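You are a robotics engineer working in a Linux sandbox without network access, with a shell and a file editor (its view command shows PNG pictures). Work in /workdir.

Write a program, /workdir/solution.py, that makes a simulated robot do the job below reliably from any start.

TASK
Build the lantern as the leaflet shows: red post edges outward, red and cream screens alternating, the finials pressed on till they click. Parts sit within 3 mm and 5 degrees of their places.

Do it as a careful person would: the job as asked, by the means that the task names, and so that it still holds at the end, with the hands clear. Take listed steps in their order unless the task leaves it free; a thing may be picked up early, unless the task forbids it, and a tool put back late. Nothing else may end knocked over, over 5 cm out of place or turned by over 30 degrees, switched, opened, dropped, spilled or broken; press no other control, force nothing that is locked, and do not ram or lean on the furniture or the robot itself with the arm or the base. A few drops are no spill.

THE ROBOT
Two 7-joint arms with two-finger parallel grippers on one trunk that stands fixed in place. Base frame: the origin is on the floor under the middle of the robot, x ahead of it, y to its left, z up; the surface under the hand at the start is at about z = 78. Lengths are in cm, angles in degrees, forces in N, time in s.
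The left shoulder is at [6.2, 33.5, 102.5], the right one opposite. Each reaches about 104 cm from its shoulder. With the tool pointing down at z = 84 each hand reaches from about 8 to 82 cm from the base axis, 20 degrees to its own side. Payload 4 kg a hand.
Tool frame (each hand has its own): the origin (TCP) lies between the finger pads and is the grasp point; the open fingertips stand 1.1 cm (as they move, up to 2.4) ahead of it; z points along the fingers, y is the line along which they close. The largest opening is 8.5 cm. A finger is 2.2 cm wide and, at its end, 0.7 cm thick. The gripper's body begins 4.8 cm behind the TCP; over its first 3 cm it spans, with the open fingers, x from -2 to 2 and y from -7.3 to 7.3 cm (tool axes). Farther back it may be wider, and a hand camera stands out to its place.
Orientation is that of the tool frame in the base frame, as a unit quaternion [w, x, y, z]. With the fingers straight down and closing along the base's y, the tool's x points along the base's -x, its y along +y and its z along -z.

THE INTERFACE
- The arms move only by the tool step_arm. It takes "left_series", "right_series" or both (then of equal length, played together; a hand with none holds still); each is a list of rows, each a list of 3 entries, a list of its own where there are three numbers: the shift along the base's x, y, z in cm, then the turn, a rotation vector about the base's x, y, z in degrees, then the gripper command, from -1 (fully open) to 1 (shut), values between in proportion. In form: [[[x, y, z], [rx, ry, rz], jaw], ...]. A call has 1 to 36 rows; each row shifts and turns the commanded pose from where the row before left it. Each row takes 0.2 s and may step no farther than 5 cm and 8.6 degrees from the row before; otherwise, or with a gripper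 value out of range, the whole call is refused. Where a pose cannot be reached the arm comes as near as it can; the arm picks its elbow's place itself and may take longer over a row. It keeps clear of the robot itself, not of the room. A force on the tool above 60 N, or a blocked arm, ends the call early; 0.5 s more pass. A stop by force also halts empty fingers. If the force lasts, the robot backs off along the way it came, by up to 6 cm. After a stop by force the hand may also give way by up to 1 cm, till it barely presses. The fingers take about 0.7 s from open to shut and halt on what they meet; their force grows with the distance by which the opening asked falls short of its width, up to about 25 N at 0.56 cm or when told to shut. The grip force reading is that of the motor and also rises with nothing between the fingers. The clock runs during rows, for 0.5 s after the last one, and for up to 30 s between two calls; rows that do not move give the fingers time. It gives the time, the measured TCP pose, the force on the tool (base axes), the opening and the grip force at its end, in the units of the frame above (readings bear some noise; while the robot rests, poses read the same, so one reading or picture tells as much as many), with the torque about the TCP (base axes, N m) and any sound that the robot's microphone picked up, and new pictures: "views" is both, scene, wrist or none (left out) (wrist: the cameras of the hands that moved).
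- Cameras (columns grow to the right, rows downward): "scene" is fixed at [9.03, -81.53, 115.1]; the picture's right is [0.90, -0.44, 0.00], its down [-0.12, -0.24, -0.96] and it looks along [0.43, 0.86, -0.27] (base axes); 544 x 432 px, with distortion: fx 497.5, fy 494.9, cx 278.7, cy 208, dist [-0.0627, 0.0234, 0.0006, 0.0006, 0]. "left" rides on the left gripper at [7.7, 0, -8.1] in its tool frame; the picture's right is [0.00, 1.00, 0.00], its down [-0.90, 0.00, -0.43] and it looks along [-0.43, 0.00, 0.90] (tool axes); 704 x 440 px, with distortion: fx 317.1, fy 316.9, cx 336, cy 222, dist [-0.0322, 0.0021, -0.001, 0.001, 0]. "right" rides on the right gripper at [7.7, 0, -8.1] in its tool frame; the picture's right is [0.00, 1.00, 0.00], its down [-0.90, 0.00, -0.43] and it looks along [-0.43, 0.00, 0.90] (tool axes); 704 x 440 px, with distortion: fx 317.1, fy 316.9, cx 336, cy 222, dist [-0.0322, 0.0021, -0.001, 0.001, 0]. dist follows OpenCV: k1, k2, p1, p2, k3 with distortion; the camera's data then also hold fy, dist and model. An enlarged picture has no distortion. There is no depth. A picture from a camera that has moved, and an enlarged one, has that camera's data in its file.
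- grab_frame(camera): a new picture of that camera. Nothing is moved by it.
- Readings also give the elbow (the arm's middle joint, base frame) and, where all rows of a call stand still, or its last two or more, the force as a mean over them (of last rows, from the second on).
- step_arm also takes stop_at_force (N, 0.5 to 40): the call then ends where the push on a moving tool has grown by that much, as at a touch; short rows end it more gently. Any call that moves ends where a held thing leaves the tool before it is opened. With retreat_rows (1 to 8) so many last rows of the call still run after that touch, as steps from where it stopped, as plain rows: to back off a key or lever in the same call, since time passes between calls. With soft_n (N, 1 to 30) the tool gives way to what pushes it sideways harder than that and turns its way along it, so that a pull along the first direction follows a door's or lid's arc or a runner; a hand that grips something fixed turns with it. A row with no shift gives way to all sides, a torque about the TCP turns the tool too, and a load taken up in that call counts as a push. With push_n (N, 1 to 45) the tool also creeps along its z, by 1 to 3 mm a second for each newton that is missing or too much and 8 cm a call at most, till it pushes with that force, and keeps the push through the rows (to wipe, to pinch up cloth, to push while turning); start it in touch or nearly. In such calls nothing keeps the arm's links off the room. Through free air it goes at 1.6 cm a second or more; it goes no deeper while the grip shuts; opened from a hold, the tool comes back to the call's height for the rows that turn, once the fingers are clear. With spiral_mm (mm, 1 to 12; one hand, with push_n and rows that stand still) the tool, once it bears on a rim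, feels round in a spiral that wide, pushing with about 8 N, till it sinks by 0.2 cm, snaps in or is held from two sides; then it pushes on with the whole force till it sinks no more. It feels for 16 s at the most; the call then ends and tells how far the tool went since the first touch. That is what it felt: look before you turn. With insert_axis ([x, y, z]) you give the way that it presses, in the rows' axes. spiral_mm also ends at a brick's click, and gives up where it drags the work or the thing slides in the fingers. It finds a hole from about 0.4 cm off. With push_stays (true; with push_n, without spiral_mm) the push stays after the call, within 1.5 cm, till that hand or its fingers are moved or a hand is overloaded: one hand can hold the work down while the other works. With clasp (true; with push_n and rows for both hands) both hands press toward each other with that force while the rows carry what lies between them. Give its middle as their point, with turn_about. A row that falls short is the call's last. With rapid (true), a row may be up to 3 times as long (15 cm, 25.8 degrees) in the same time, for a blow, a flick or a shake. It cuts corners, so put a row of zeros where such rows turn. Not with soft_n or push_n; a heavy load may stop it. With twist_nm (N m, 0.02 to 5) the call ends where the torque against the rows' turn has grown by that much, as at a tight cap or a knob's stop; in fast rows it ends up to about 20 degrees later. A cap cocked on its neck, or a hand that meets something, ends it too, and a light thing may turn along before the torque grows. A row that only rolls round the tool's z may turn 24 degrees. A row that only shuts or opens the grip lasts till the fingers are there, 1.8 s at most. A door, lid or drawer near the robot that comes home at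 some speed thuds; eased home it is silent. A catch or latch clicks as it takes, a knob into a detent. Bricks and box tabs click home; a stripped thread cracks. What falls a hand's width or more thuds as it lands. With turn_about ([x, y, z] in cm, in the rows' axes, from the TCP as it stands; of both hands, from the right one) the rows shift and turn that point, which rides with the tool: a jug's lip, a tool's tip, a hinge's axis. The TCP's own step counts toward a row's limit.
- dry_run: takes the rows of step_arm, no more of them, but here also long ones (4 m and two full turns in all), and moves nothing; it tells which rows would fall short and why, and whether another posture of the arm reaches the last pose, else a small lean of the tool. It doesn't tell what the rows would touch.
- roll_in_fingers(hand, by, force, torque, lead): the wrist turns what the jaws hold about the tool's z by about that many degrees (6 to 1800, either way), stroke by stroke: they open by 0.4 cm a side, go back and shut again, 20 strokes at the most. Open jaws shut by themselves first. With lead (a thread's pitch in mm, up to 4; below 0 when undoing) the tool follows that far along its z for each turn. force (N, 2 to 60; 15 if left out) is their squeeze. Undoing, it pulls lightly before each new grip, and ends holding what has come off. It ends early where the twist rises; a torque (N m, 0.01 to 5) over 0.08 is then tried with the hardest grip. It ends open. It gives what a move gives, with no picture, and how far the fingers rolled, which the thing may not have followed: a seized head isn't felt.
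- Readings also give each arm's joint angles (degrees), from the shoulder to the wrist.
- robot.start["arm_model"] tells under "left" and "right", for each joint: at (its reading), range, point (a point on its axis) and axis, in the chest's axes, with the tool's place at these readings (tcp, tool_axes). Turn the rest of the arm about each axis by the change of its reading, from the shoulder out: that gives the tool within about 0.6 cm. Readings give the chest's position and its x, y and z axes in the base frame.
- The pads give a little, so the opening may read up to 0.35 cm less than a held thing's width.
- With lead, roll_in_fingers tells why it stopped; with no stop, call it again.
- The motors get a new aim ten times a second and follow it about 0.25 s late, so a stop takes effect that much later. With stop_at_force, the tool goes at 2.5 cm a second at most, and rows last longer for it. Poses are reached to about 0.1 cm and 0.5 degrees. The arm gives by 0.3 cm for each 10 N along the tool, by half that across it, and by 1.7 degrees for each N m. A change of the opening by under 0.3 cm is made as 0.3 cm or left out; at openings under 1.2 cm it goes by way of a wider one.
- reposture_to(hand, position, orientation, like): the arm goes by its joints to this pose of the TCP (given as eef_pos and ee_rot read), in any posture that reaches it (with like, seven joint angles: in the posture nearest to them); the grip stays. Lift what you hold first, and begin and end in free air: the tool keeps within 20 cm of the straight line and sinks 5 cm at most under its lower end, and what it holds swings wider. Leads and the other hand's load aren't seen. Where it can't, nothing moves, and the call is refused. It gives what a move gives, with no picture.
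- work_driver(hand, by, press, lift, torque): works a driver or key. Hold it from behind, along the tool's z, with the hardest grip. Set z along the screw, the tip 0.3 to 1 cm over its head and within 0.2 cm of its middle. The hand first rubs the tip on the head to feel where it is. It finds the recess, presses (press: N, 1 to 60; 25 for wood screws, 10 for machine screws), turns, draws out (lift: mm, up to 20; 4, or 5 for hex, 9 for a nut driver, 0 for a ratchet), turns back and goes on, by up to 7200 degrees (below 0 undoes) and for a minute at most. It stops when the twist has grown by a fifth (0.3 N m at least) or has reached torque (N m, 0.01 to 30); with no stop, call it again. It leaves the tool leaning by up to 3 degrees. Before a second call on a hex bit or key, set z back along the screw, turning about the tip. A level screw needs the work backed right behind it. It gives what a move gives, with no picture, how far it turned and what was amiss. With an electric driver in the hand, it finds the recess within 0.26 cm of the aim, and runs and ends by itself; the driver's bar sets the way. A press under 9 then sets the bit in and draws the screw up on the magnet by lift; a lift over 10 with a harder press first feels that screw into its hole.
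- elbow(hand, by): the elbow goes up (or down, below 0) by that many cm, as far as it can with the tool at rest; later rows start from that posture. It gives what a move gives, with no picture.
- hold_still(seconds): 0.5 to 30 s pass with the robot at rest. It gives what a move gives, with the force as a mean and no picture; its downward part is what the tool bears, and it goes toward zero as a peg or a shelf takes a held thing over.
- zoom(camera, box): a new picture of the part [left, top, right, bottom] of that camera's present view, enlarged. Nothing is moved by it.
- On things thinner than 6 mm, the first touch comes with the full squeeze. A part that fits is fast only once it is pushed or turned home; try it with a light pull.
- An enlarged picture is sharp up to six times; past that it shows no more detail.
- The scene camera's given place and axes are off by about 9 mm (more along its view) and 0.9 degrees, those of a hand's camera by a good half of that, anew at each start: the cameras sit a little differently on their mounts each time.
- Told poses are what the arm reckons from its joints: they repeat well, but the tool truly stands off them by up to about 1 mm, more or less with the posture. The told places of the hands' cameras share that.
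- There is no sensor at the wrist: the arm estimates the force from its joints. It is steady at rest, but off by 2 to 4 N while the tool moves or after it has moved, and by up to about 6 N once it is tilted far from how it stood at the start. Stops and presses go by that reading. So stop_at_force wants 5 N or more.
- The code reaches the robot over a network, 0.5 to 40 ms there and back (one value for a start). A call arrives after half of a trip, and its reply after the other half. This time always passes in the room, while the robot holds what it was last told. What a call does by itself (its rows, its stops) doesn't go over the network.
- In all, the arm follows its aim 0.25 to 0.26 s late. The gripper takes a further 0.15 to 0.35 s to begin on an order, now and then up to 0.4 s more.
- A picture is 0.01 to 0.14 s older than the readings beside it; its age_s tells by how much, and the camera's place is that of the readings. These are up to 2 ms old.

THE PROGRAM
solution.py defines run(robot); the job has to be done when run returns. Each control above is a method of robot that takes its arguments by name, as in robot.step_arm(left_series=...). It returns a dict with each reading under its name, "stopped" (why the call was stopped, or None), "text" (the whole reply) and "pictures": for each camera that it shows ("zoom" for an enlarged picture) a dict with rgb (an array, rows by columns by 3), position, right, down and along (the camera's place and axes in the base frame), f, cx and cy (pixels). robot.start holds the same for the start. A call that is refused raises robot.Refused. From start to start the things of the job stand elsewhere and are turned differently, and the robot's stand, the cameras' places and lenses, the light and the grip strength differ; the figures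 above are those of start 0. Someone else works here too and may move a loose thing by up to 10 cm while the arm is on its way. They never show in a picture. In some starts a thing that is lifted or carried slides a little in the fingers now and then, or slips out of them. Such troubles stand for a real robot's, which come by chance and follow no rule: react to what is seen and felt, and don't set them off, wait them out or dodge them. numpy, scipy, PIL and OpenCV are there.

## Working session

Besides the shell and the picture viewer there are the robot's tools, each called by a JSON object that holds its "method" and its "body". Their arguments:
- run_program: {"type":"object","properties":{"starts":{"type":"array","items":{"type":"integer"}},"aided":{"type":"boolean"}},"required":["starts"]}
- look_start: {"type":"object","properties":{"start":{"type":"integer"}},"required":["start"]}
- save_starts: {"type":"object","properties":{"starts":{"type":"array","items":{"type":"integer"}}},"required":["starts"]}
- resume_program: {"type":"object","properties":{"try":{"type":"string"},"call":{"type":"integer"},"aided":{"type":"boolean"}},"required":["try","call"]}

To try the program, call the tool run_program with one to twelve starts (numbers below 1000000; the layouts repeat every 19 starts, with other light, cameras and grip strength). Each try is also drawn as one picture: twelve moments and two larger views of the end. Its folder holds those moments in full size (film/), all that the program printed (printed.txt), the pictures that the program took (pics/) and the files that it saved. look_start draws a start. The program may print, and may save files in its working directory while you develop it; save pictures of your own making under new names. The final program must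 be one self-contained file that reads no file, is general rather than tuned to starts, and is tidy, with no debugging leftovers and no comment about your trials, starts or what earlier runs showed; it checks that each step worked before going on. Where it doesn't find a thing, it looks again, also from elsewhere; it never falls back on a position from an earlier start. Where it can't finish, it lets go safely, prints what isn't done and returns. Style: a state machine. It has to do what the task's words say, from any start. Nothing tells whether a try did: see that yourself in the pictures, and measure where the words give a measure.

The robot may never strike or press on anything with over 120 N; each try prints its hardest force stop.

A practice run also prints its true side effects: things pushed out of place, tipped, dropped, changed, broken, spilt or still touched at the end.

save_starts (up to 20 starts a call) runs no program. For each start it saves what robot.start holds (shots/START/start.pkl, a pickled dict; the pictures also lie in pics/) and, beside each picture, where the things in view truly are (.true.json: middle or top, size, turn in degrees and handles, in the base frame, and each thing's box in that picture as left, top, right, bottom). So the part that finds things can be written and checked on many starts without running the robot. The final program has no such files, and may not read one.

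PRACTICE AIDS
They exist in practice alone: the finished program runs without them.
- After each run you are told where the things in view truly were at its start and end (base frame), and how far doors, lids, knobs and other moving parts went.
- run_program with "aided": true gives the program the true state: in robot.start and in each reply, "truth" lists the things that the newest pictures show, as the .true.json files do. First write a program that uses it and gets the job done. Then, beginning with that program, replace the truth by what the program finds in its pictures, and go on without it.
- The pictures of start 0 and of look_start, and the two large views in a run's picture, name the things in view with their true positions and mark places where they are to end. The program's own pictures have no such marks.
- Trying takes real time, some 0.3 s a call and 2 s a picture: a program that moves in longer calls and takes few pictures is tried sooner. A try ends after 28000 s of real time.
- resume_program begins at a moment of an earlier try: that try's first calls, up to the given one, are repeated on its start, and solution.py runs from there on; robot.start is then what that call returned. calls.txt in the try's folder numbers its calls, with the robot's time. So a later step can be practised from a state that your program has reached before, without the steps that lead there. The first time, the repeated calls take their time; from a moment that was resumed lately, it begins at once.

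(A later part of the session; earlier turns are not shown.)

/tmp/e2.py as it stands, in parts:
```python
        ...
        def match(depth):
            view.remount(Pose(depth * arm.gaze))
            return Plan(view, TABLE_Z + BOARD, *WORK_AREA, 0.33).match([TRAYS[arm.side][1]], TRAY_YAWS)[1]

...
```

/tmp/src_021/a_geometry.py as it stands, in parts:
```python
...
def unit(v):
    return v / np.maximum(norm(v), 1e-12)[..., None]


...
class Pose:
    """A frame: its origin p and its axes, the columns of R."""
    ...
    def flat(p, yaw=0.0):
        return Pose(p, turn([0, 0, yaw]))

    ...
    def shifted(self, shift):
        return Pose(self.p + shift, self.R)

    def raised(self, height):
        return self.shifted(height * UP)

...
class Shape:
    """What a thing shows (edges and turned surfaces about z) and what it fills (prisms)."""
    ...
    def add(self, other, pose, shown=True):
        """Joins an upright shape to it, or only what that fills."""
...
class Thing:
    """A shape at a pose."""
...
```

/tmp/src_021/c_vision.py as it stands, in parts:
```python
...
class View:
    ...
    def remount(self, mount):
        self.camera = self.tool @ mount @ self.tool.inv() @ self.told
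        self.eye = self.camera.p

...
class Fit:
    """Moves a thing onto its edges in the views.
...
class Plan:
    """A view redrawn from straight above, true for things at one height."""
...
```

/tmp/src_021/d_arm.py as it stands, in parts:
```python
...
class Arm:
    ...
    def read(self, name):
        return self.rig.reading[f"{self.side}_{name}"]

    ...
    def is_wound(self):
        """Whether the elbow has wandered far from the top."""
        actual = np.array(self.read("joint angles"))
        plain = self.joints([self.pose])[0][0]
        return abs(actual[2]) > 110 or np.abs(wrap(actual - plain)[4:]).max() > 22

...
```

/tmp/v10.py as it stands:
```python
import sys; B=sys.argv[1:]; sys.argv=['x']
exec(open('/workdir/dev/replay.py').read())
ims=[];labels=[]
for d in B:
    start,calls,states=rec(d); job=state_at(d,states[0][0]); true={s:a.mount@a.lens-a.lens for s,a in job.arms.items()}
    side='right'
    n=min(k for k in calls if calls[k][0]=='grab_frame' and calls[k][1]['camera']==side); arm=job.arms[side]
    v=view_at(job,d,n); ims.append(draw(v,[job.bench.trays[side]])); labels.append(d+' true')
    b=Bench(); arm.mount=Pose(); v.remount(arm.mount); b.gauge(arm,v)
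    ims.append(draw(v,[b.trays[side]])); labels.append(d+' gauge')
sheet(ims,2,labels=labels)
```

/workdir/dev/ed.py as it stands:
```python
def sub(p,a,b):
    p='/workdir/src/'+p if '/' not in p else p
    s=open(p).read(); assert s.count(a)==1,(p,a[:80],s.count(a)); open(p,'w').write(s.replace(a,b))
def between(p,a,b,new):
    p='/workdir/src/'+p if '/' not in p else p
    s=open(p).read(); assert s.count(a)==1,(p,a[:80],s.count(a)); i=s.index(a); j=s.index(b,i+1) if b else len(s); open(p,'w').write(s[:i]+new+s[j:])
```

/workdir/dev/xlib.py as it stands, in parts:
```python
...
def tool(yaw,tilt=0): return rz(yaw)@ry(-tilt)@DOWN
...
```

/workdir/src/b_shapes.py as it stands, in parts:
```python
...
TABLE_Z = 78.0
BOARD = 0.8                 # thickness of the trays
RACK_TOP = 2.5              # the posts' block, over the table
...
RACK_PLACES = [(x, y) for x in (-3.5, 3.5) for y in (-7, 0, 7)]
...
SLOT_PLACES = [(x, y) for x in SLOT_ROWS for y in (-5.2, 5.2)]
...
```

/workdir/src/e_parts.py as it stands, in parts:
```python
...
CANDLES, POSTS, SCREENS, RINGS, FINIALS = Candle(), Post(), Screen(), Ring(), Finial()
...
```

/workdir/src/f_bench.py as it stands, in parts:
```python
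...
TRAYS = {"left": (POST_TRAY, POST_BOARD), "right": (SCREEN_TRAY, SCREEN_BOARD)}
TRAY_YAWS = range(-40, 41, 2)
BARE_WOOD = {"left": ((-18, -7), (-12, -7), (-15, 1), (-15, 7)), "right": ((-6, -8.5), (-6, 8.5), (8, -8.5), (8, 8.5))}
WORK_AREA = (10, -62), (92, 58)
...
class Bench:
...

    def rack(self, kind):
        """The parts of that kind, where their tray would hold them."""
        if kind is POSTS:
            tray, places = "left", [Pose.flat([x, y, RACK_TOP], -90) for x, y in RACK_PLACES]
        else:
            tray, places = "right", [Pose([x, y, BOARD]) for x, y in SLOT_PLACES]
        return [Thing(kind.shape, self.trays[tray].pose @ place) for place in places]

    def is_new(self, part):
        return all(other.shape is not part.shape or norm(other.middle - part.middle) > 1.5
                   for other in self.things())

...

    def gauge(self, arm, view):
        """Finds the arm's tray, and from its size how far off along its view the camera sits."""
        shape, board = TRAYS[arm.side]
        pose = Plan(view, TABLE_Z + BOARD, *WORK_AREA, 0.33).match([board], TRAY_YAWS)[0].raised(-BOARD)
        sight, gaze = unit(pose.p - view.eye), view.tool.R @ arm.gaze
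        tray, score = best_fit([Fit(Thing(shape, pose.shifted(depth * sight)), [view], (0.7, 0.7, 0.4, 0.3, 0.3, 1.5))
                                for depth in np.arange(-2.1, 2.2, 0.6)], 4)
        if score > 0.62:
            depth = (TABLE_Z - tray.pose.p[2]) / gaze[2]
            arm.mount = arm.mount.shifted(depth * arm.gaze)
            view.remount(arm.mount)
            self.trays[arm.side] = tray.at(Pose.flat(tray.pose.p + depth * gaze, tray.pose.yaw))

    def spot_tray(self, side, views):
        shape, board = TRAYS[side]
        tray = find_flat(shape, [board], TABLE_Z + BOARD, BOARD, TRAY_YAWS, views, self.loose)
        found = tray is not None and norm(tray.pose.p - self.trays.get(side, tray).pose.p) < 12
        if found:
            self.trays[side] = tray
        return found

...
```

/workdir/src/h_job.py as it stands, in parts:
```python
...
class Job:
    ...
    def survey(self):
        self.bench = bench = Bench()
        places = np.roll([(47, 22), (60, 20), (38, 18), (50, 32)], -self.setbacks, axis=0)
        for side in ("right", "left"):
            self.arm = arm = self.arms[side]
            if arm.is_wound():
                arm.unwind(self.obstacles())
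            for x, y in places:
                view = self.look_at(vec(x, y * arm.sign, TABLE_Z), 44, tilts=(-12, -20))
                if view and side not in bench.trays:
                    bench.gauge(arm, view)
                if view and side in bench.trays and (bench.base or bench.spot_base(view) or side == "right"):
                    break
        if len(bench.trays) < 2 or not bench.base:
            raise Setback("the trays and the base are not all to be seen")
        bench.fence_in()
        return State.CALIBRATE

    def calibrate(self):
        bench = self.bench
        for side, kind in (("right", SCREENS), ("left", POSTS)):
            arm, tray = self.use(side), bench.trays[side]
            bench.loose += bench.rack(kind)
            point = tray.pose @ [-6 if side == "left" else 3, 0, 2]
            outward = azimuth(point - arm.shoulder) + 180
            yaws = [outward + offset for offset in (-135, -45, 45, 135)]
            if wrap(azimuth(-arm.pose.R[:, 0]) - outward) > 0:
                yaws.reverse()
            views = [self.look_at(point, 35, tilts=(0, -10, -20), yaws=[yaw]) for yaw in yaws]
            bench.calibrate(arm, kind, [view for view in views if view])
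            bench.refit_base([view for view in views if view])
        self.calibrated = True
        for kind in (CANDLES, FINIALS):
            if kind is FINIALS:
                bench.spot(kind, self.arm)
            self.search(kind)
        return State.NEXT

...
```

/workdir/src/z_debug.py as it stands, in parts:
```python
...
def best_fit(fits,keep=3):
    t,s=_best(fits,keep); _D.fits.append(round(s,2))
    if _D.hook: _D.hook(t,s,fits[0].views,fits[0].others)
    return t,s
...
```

View /tmp/a.png

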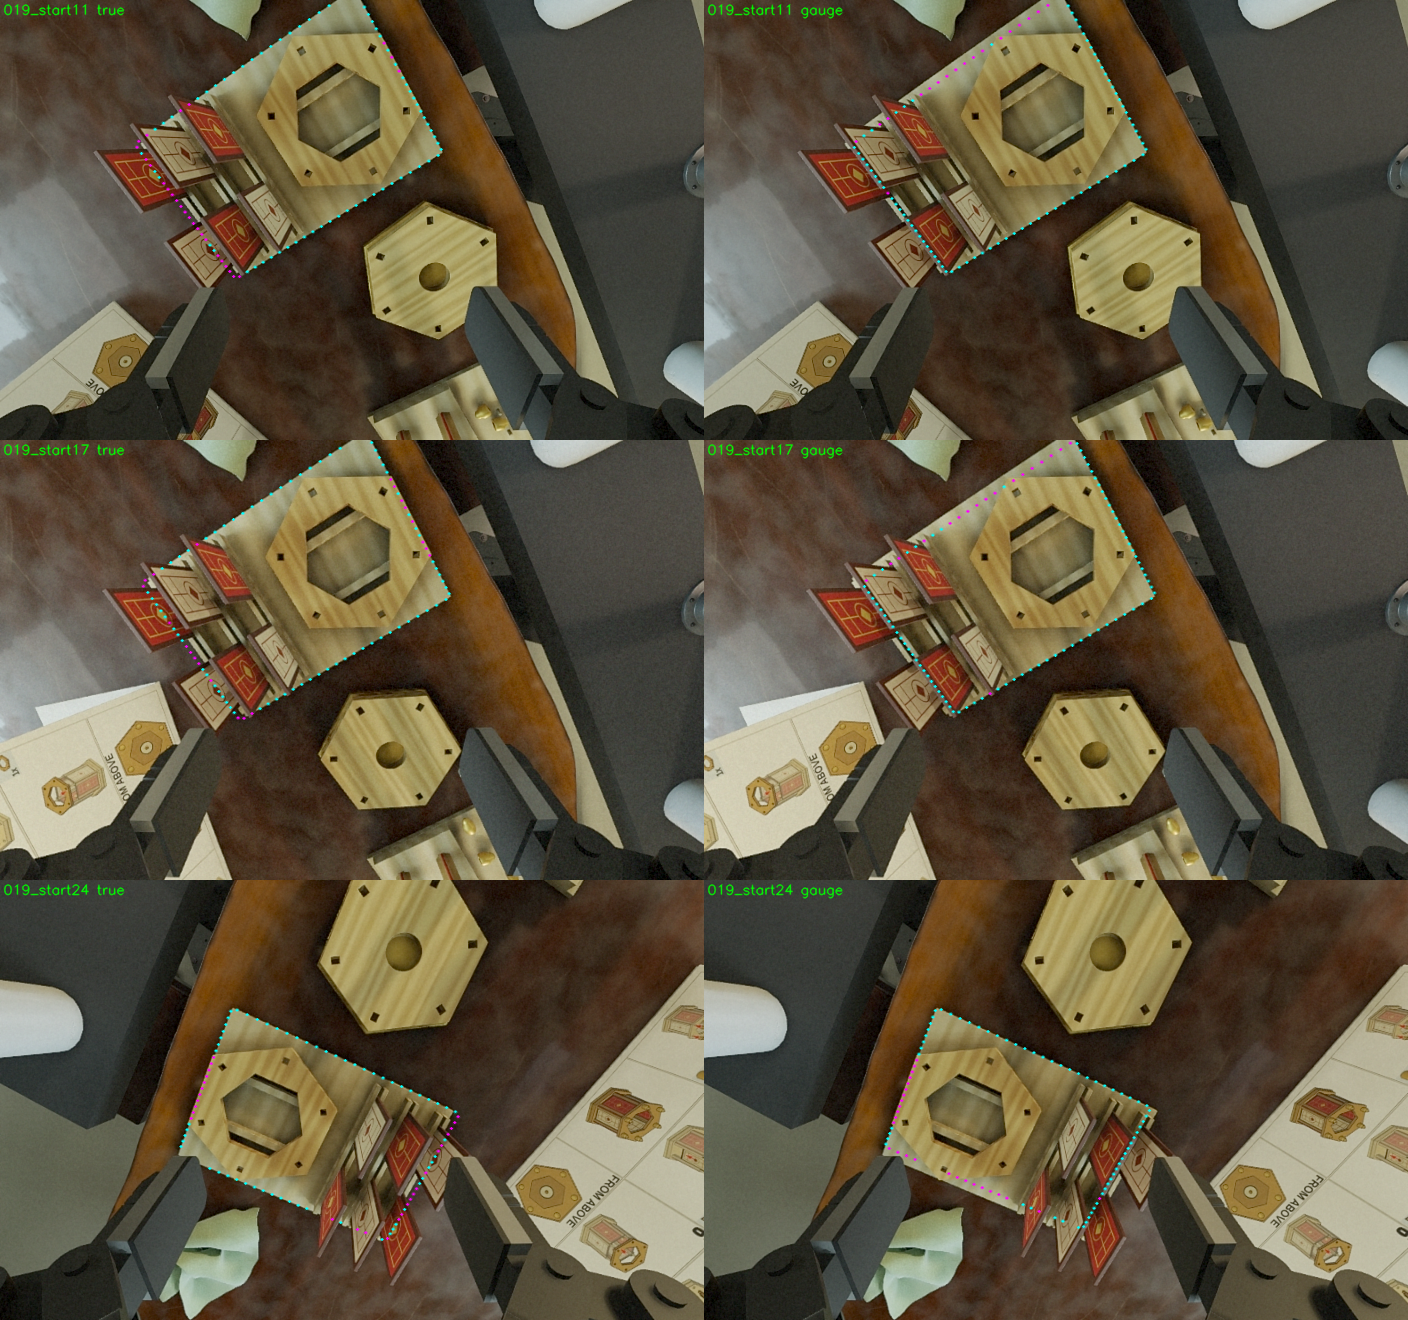

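```bash
cd /workdir; grep -n "def add" -A14 src/a_geometry.py; cat > /tmp/e1.py <<'EOF'
exec(open('/workdir/dev/ed.py').read())
F='/workdir/src/f_bench.py'
between(F,'    def rack(self, kind):','    def is_new(self','''    def rack(self, kind):
        """The parts of that kind, where their tray would hold them."""
        return [Thing(kind.shape, self.trays[kind.hand].pose @ place) for place in RACKS[kind]]

''')
sub(F,'TRAY_YAWS = range','''RACKS = {POSTS: [Pose.flat([x, y, RACK_TOP], -90) for x, y in RACK_PLACES],
         SCREENS: [Pose([x, y, BOARD]) for x, y in SLOT_PLACES]}
TRAY_YAWS = range''')
between(F,'    def gauge(self, arm, view):','    def spot_tray(','''    def gauge(self, arm, kind, view):
        """Finds the tray with that kind of part, and from its size how far off along its view the camera sits."""
        shape, board = TRAYS[arm.side]
        laden = Shape().add(shape, Pose())
        for place in RACKS[kind]:
            laden.add(kind.shape, place, False)
        pose = Plan(view, TABLE_Z + BOARD, *WORK_AREA, 0.33).match([board], TRAY_YAWS)[0].raised(-BOARD)
        sight, gaze = unit(pose.p - view.eye), view.tool.R @ arm.gaze
        tray, score = best_fit([Fit(Thing(laden, pose.shifted(depth * sight)), [view], (0.7, 0.7, 0.4, 0.3, 0.3, 1.5))
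                                for depth in np.arange(-2.1, 2.2, 0.6)], 4)
        if score > 0.62:
            depth = (TABLE_Z - tray.pose.p[2]) / gaze[2]
            arm.mount = arm.mount.shifted(depth * arm.gaze)
            view.remount(arm.mount)
            self.trays[arm.side] = Thing(shape, Pose.flat(tray.pose.p + depth * gaze, tray.pose.yaw))

''')
F='/workdir/src/h_job.py'
sub(F,'''        for side in ("right", "left"):
            self.arm = arm = self.arms[side]
            if arm.is_wound():''','''        for side, kind in (("right", SCREENS), ("left", POSTS)):
            self.arm = arm = self.arms[side]
            arm.mount = Pose()
            if arm.is_wound():''')
sub(F,'bench.gauge(arm, view)','bench.gauge(arm, kind, view)')
EOF
cat dev/ed.py; python3 /tmp/e1.py; sed -i 's/b.gauge(arm,v)/b.gauge(arm,SCREENS if side=="right" else POSTS,v)/; /^    job=state_at(d,states\[0\]\[0\]); b=job.bench/,/out+=. | %s.%\[round/d' /tmp/v9.py /tmp/v10.py; cat /tmp/v9.py; (python3 /tmp/v9.py 0 > /tmp/o0 2>&1 & python3 /tmp/v9.py 1 > /tmp/o1 2>&1; wait); cat /tmp/o0 /tmp/o1
```

```text
204:    def add(self, other, pose, shown=True):
205-        """Joins an upright shape to it, or only what that fills."""
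206-        if shown:
207-            self.edges += [(pose @ a, pose @ b) for a, b in other.edges]
208-            self.profiles += [(profile, pose @ centre) for profile, centre in other.profiles]
209-        for prism in other.prisms:
210-            self.solid(placed(prism.plan, pose.yaw) + pose.p[:2], prism.low + pose.p[2], prism.high + pose.p[2])
211-        return self
212-
213-    @functools.cached_property
214-    def corners(self):
215-        return np.vstack([prism.corners for prism in self.prisms])
216-
217-    @functools.cached_property
218-    def balls(self):
def sub(p,a,b):
    p='/workdir/src/'+p if '/' not in p else p
    s=open(p).read(); assert s.count(a)==1,(p,a[:80],s.count(a)); open(p,'w').write(s.replace(a,b))
def between(p,a,b,new):
    p='/workdir/src/'+p if '/' not in p else p
    s=open(p).read(); assert s.count(a)==1,(p,a[:80],s.count(a)); i=s.index(a); j=s.index(b,i+1) if b else len(s); open(p,'w').write(s[:i]+new+s[j:])
import sys; B=sys.argv[1:]; sys.argv=['x']
exec(open('/workdir/dev/replay.py').read())
import time
for d in sorted(os.listdir('/workdir/runs'))[::-1]:
  if d[:3] in('021','019') and int(d.split('start')[1])%2==int(B[0]):
    start,calls,states=rec(d); job=state_at(d,states[0][0]); true={s:a.mount@a.lens-a.lens for s,a in job.arms.items()}; out=''
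    for side in ('right','left'):
        n=min(k for k in calls if calls[k][0]=='grab_frame' and calls[k][1]['camera']==side); arm=job.arms[side]
        v=view_at(job,d,n); b=Bench(); t0=time.time(); arm.mount=Pose(); v.remount(arm.mount); b.gauge(arm,SCREENS if side=="right" else POSTS,v); t=time.time()-t0; ok=side in b.trays and (b.trays[side].pose.p-job.bench.trays[side].pose.p)[:2]
        out+=' | %s cal %5.2f gauge %5.2f %s %s %.1fs'%(side,true[side]@arm.gaze,arm.mount.p@arm.gaze,ok,_D.fits,t)
    print(d,out.replace('np.float64','').replace('(','').replace(')',''))
021_start28  | right cal  0.27 gauge  0.58 [-0.02 -0.63] [0.89] 1.0s | left cal -0.33 gauge -0.38 [-0.3  -0.66] [0.91] 1.0s
021_start26  | right cal -0.28 gauge -0.21 [0.12 0.17] [0.89] 1.0s | left cal  0.42 gauge  0.48 [-0.01 -0.54] [0.98] 1.2s
021_start22  | right cal -0.76 gauge -0.67 [-0.17  0.63] [0.9] 1.2s | left cal  0.59 gauge  0.83 [0.26 0.2 ] [0.99] 1.2s
021_start12  | right cal  0.07 gauge -0.12 [-0.14 -0.61] [0.91] 0.9s | left cal -0.27 gauge -0.21 [ 0.43 -1.03] [0.96] 0.8s
019_start24  | right cal  0.67 gauge  0.71 [-0.45  0.33] [0.73] 0.9s | left cal -0.61 gauge -0.42 [-0.14  0.27] [0.97] 1.0s
019_start22  | right cal -0.78 gauge -0.73 [-0.24  0.63] [0.9] 0.7s | left cal  0.58 gauge  0.86 [0.27 0.15] [0.98] 0.9s
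019_start20  | right cal  0.80 gauge  0.67 [0.04 0.15] [0.94] 1.0s | left cal -0.53 gauge -0.31 [0.09 0.04] [0.94] 0.9s
019_start16  | right cal -0.40 gauge -0.42 [-0.67  0.09] [0.91] 0.9s | left cal  0.37 gauge  0.33 [-0.09  0.11] [0.95] 0.8s
019_start12  | right cal  0.06 gauge -0.12 [-0.11 -0.62] [0.91] 0.7s | left cal -0.25 gauge -0.12 [ 0.45 -1.03] [0.96] 1.0s
021_start29  | right cal  0.15 gauge -0.15 [-0.22 -0.  ] [0.99] 1.1s | left cal  0.84 gauge  1.08 [ 0.42 -0.3 ] [0.97] 0.9s
021_start27  | right cal  0.07 gauge -0.06 [-0.4  -0.45] [0.83] 0.9s | left cal -0.53 gauge -0.50 [ 0.02 -0.39] [0.97] 1.3s
021_start25  | right cal -0.55 gauge  1.28 [0.6 1.5] [0.8] 1.2s | left cal -0.69 gauge -0.67 [ 0.01 -0.22] [0.88] 0.9s
021_start23  | right cal  0.58 gauge  0.64 [ 0.54 -0.11] [0.91] 0.9s | left cal -0.35 gauge -1.18 [-0.88 -0.45] [0.94] 0.9s
021_start21  | right cal  0.80 gauge  0.83 [ 0.58 -0.08] [0.9] 0.7s | left cal  0.78 gauge  0.99 [0.13 0.46] [0.95] 1.0s
021_start17  | right cal  0.68 gauge  0.73 [-0.17 -0.19] [0.76] 0.7s | left cal -0.36 gauge -0.25 [-0.14  0.76] [0.95] 0.9s
019_start25  | right cal -0.02 gauge  1.30 [-0.04  0.95] [0.79] 0.9s | left cal -0.69 gauge -0.63 [ 0.03 -0.2 ] [0.86] 0.8s
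019_start23  | right cal  0.58 gauge  0.58 [ 0.51 -0.1 ] [0.92] 0.7s | left cal -1.31 gauge -1.16 [ 0.57 -0.31] [0.93] 0.8s
019_start21  | right cal  0.80 gauge  0.95 [ 0.69 -0.07] [0.89] 0.9s | left cal  0.78 gauge  1.02 [0.13 0.45] [0.94] 0.9s
019_start17  | right cal  0.68 gauge  0.66 [-0.25 -0.19] [0.75] 0.6s | left cal -0.35 gauge -0.27 [-0.14  0.72] [0.95] 0.5s
019_start11  | right cal  0.46 gauge  0.44 [-0.15 -0.07] [0.89] 0.5s | left cal  0.16 gauge  0.27 [-0.14  0.13] [0.96] 0.5s
```

```bash
cd /workdir; python3 dev/build.py && cp -r src /tmp/src_022 && python3 -m pyflakes solution.py 2>/dev/null | head; cat dev/build.py; cat dev/sm.py
```

```text
2575 lines
"""build.py [final] | [stop=EXPR] [resume=RUN:CALL]"""
import sys,glob,pickle,base64
src=''.join(open(f).read() for f in sorted(glob.glob('/workdir/src/[a-y]_*.py')))
if 'final' not in sys.argv:
    src+=open('/workdir/src/z_debug.py').read()
    for a in sys.argv[1:]:
        if a.startswith('stop='): src+='_D.stop=lambda j,st: %s\n'%a[5:]
        if a.startswith('set='): src+=a[4:]+'\n'
        if a.startswith('add='): src+=open(a[4:]).read()
        if a.startswith('resume='):
            d,n=a[7:].split(':'); f=open('/workdir/runs/%s/rec.pkl'%d,'rb'); reading=pickle.load(f); best=None
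            while True:
                try: r=pickle.load(f)
                except EOFError: break
                if r[0]=='state':
                    if r[1]<=int(n) and (best is None or r[1]>best[0]): best=(r[1],reading,r[2])
                elif isinstance(r[2],dict) and 'clock' in r[2]: reading=r[2]
            print('resume at call',best[0]); src+='_D.resume=%r\n'%base64.b64encode(pickle.dumps(best))
compile(src,'solution.py','exec'); open('/workdir/solution.py','w').write(src); print(src.count('\n'),'lines')
"""sm.py RUNPREFIX : summary of the logs"""
import sys,glob,re
for d in sorted(glob.glob('/workdir/runs/%s*'%sys.argv[1]),key=lambda d:int(d.split('start')[1])):
    L=open(d+'/log.txt').read().split('\n'); out=[]; st=''; n=0
    for l in L:
        m=re.search(r'#(\d+)',l)
        if m: n=m[1]
        if l.startswith('== '): st=l
        if 'SETBACK' in l: out.append('#%s %s %s: %s'%(n,st.split()[1],' '.join(st.split()[5:7])[:18],l[11:]))
        if 'spiral_mm' in l: out.append('#%s spiral %s %s'%(n,' '.join(st.split()[5:7]),re.search(r'touch: (\[.*?\])',l)[1] if 'touch:' in l else l[-80:]))
        if 'MISS' in l: out.append('#%s %s %s'%(n,' '.join(st.split()[5:7]),l[l.index('MISS'):]))
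        if 'Traceback' in l: out.append('CRASH')
        if 'heard' in l and 'snap' not in l: out.append('#%s %s'%(n,re.search(r"heard[^']*",l)[0]))
        if 'stopped' in l and 'changed by as much' not in l and 'spiral' not in l and 'snap' not in l: out.append('#%s %s'%(n,l[l.index('stopped'):][:110]))
    print(d.split('/')[-1],st); print('\n'.join('    '+o for o in out[:int(sys.argv[2]) if len(sys.argv)>2 else 12]))
```

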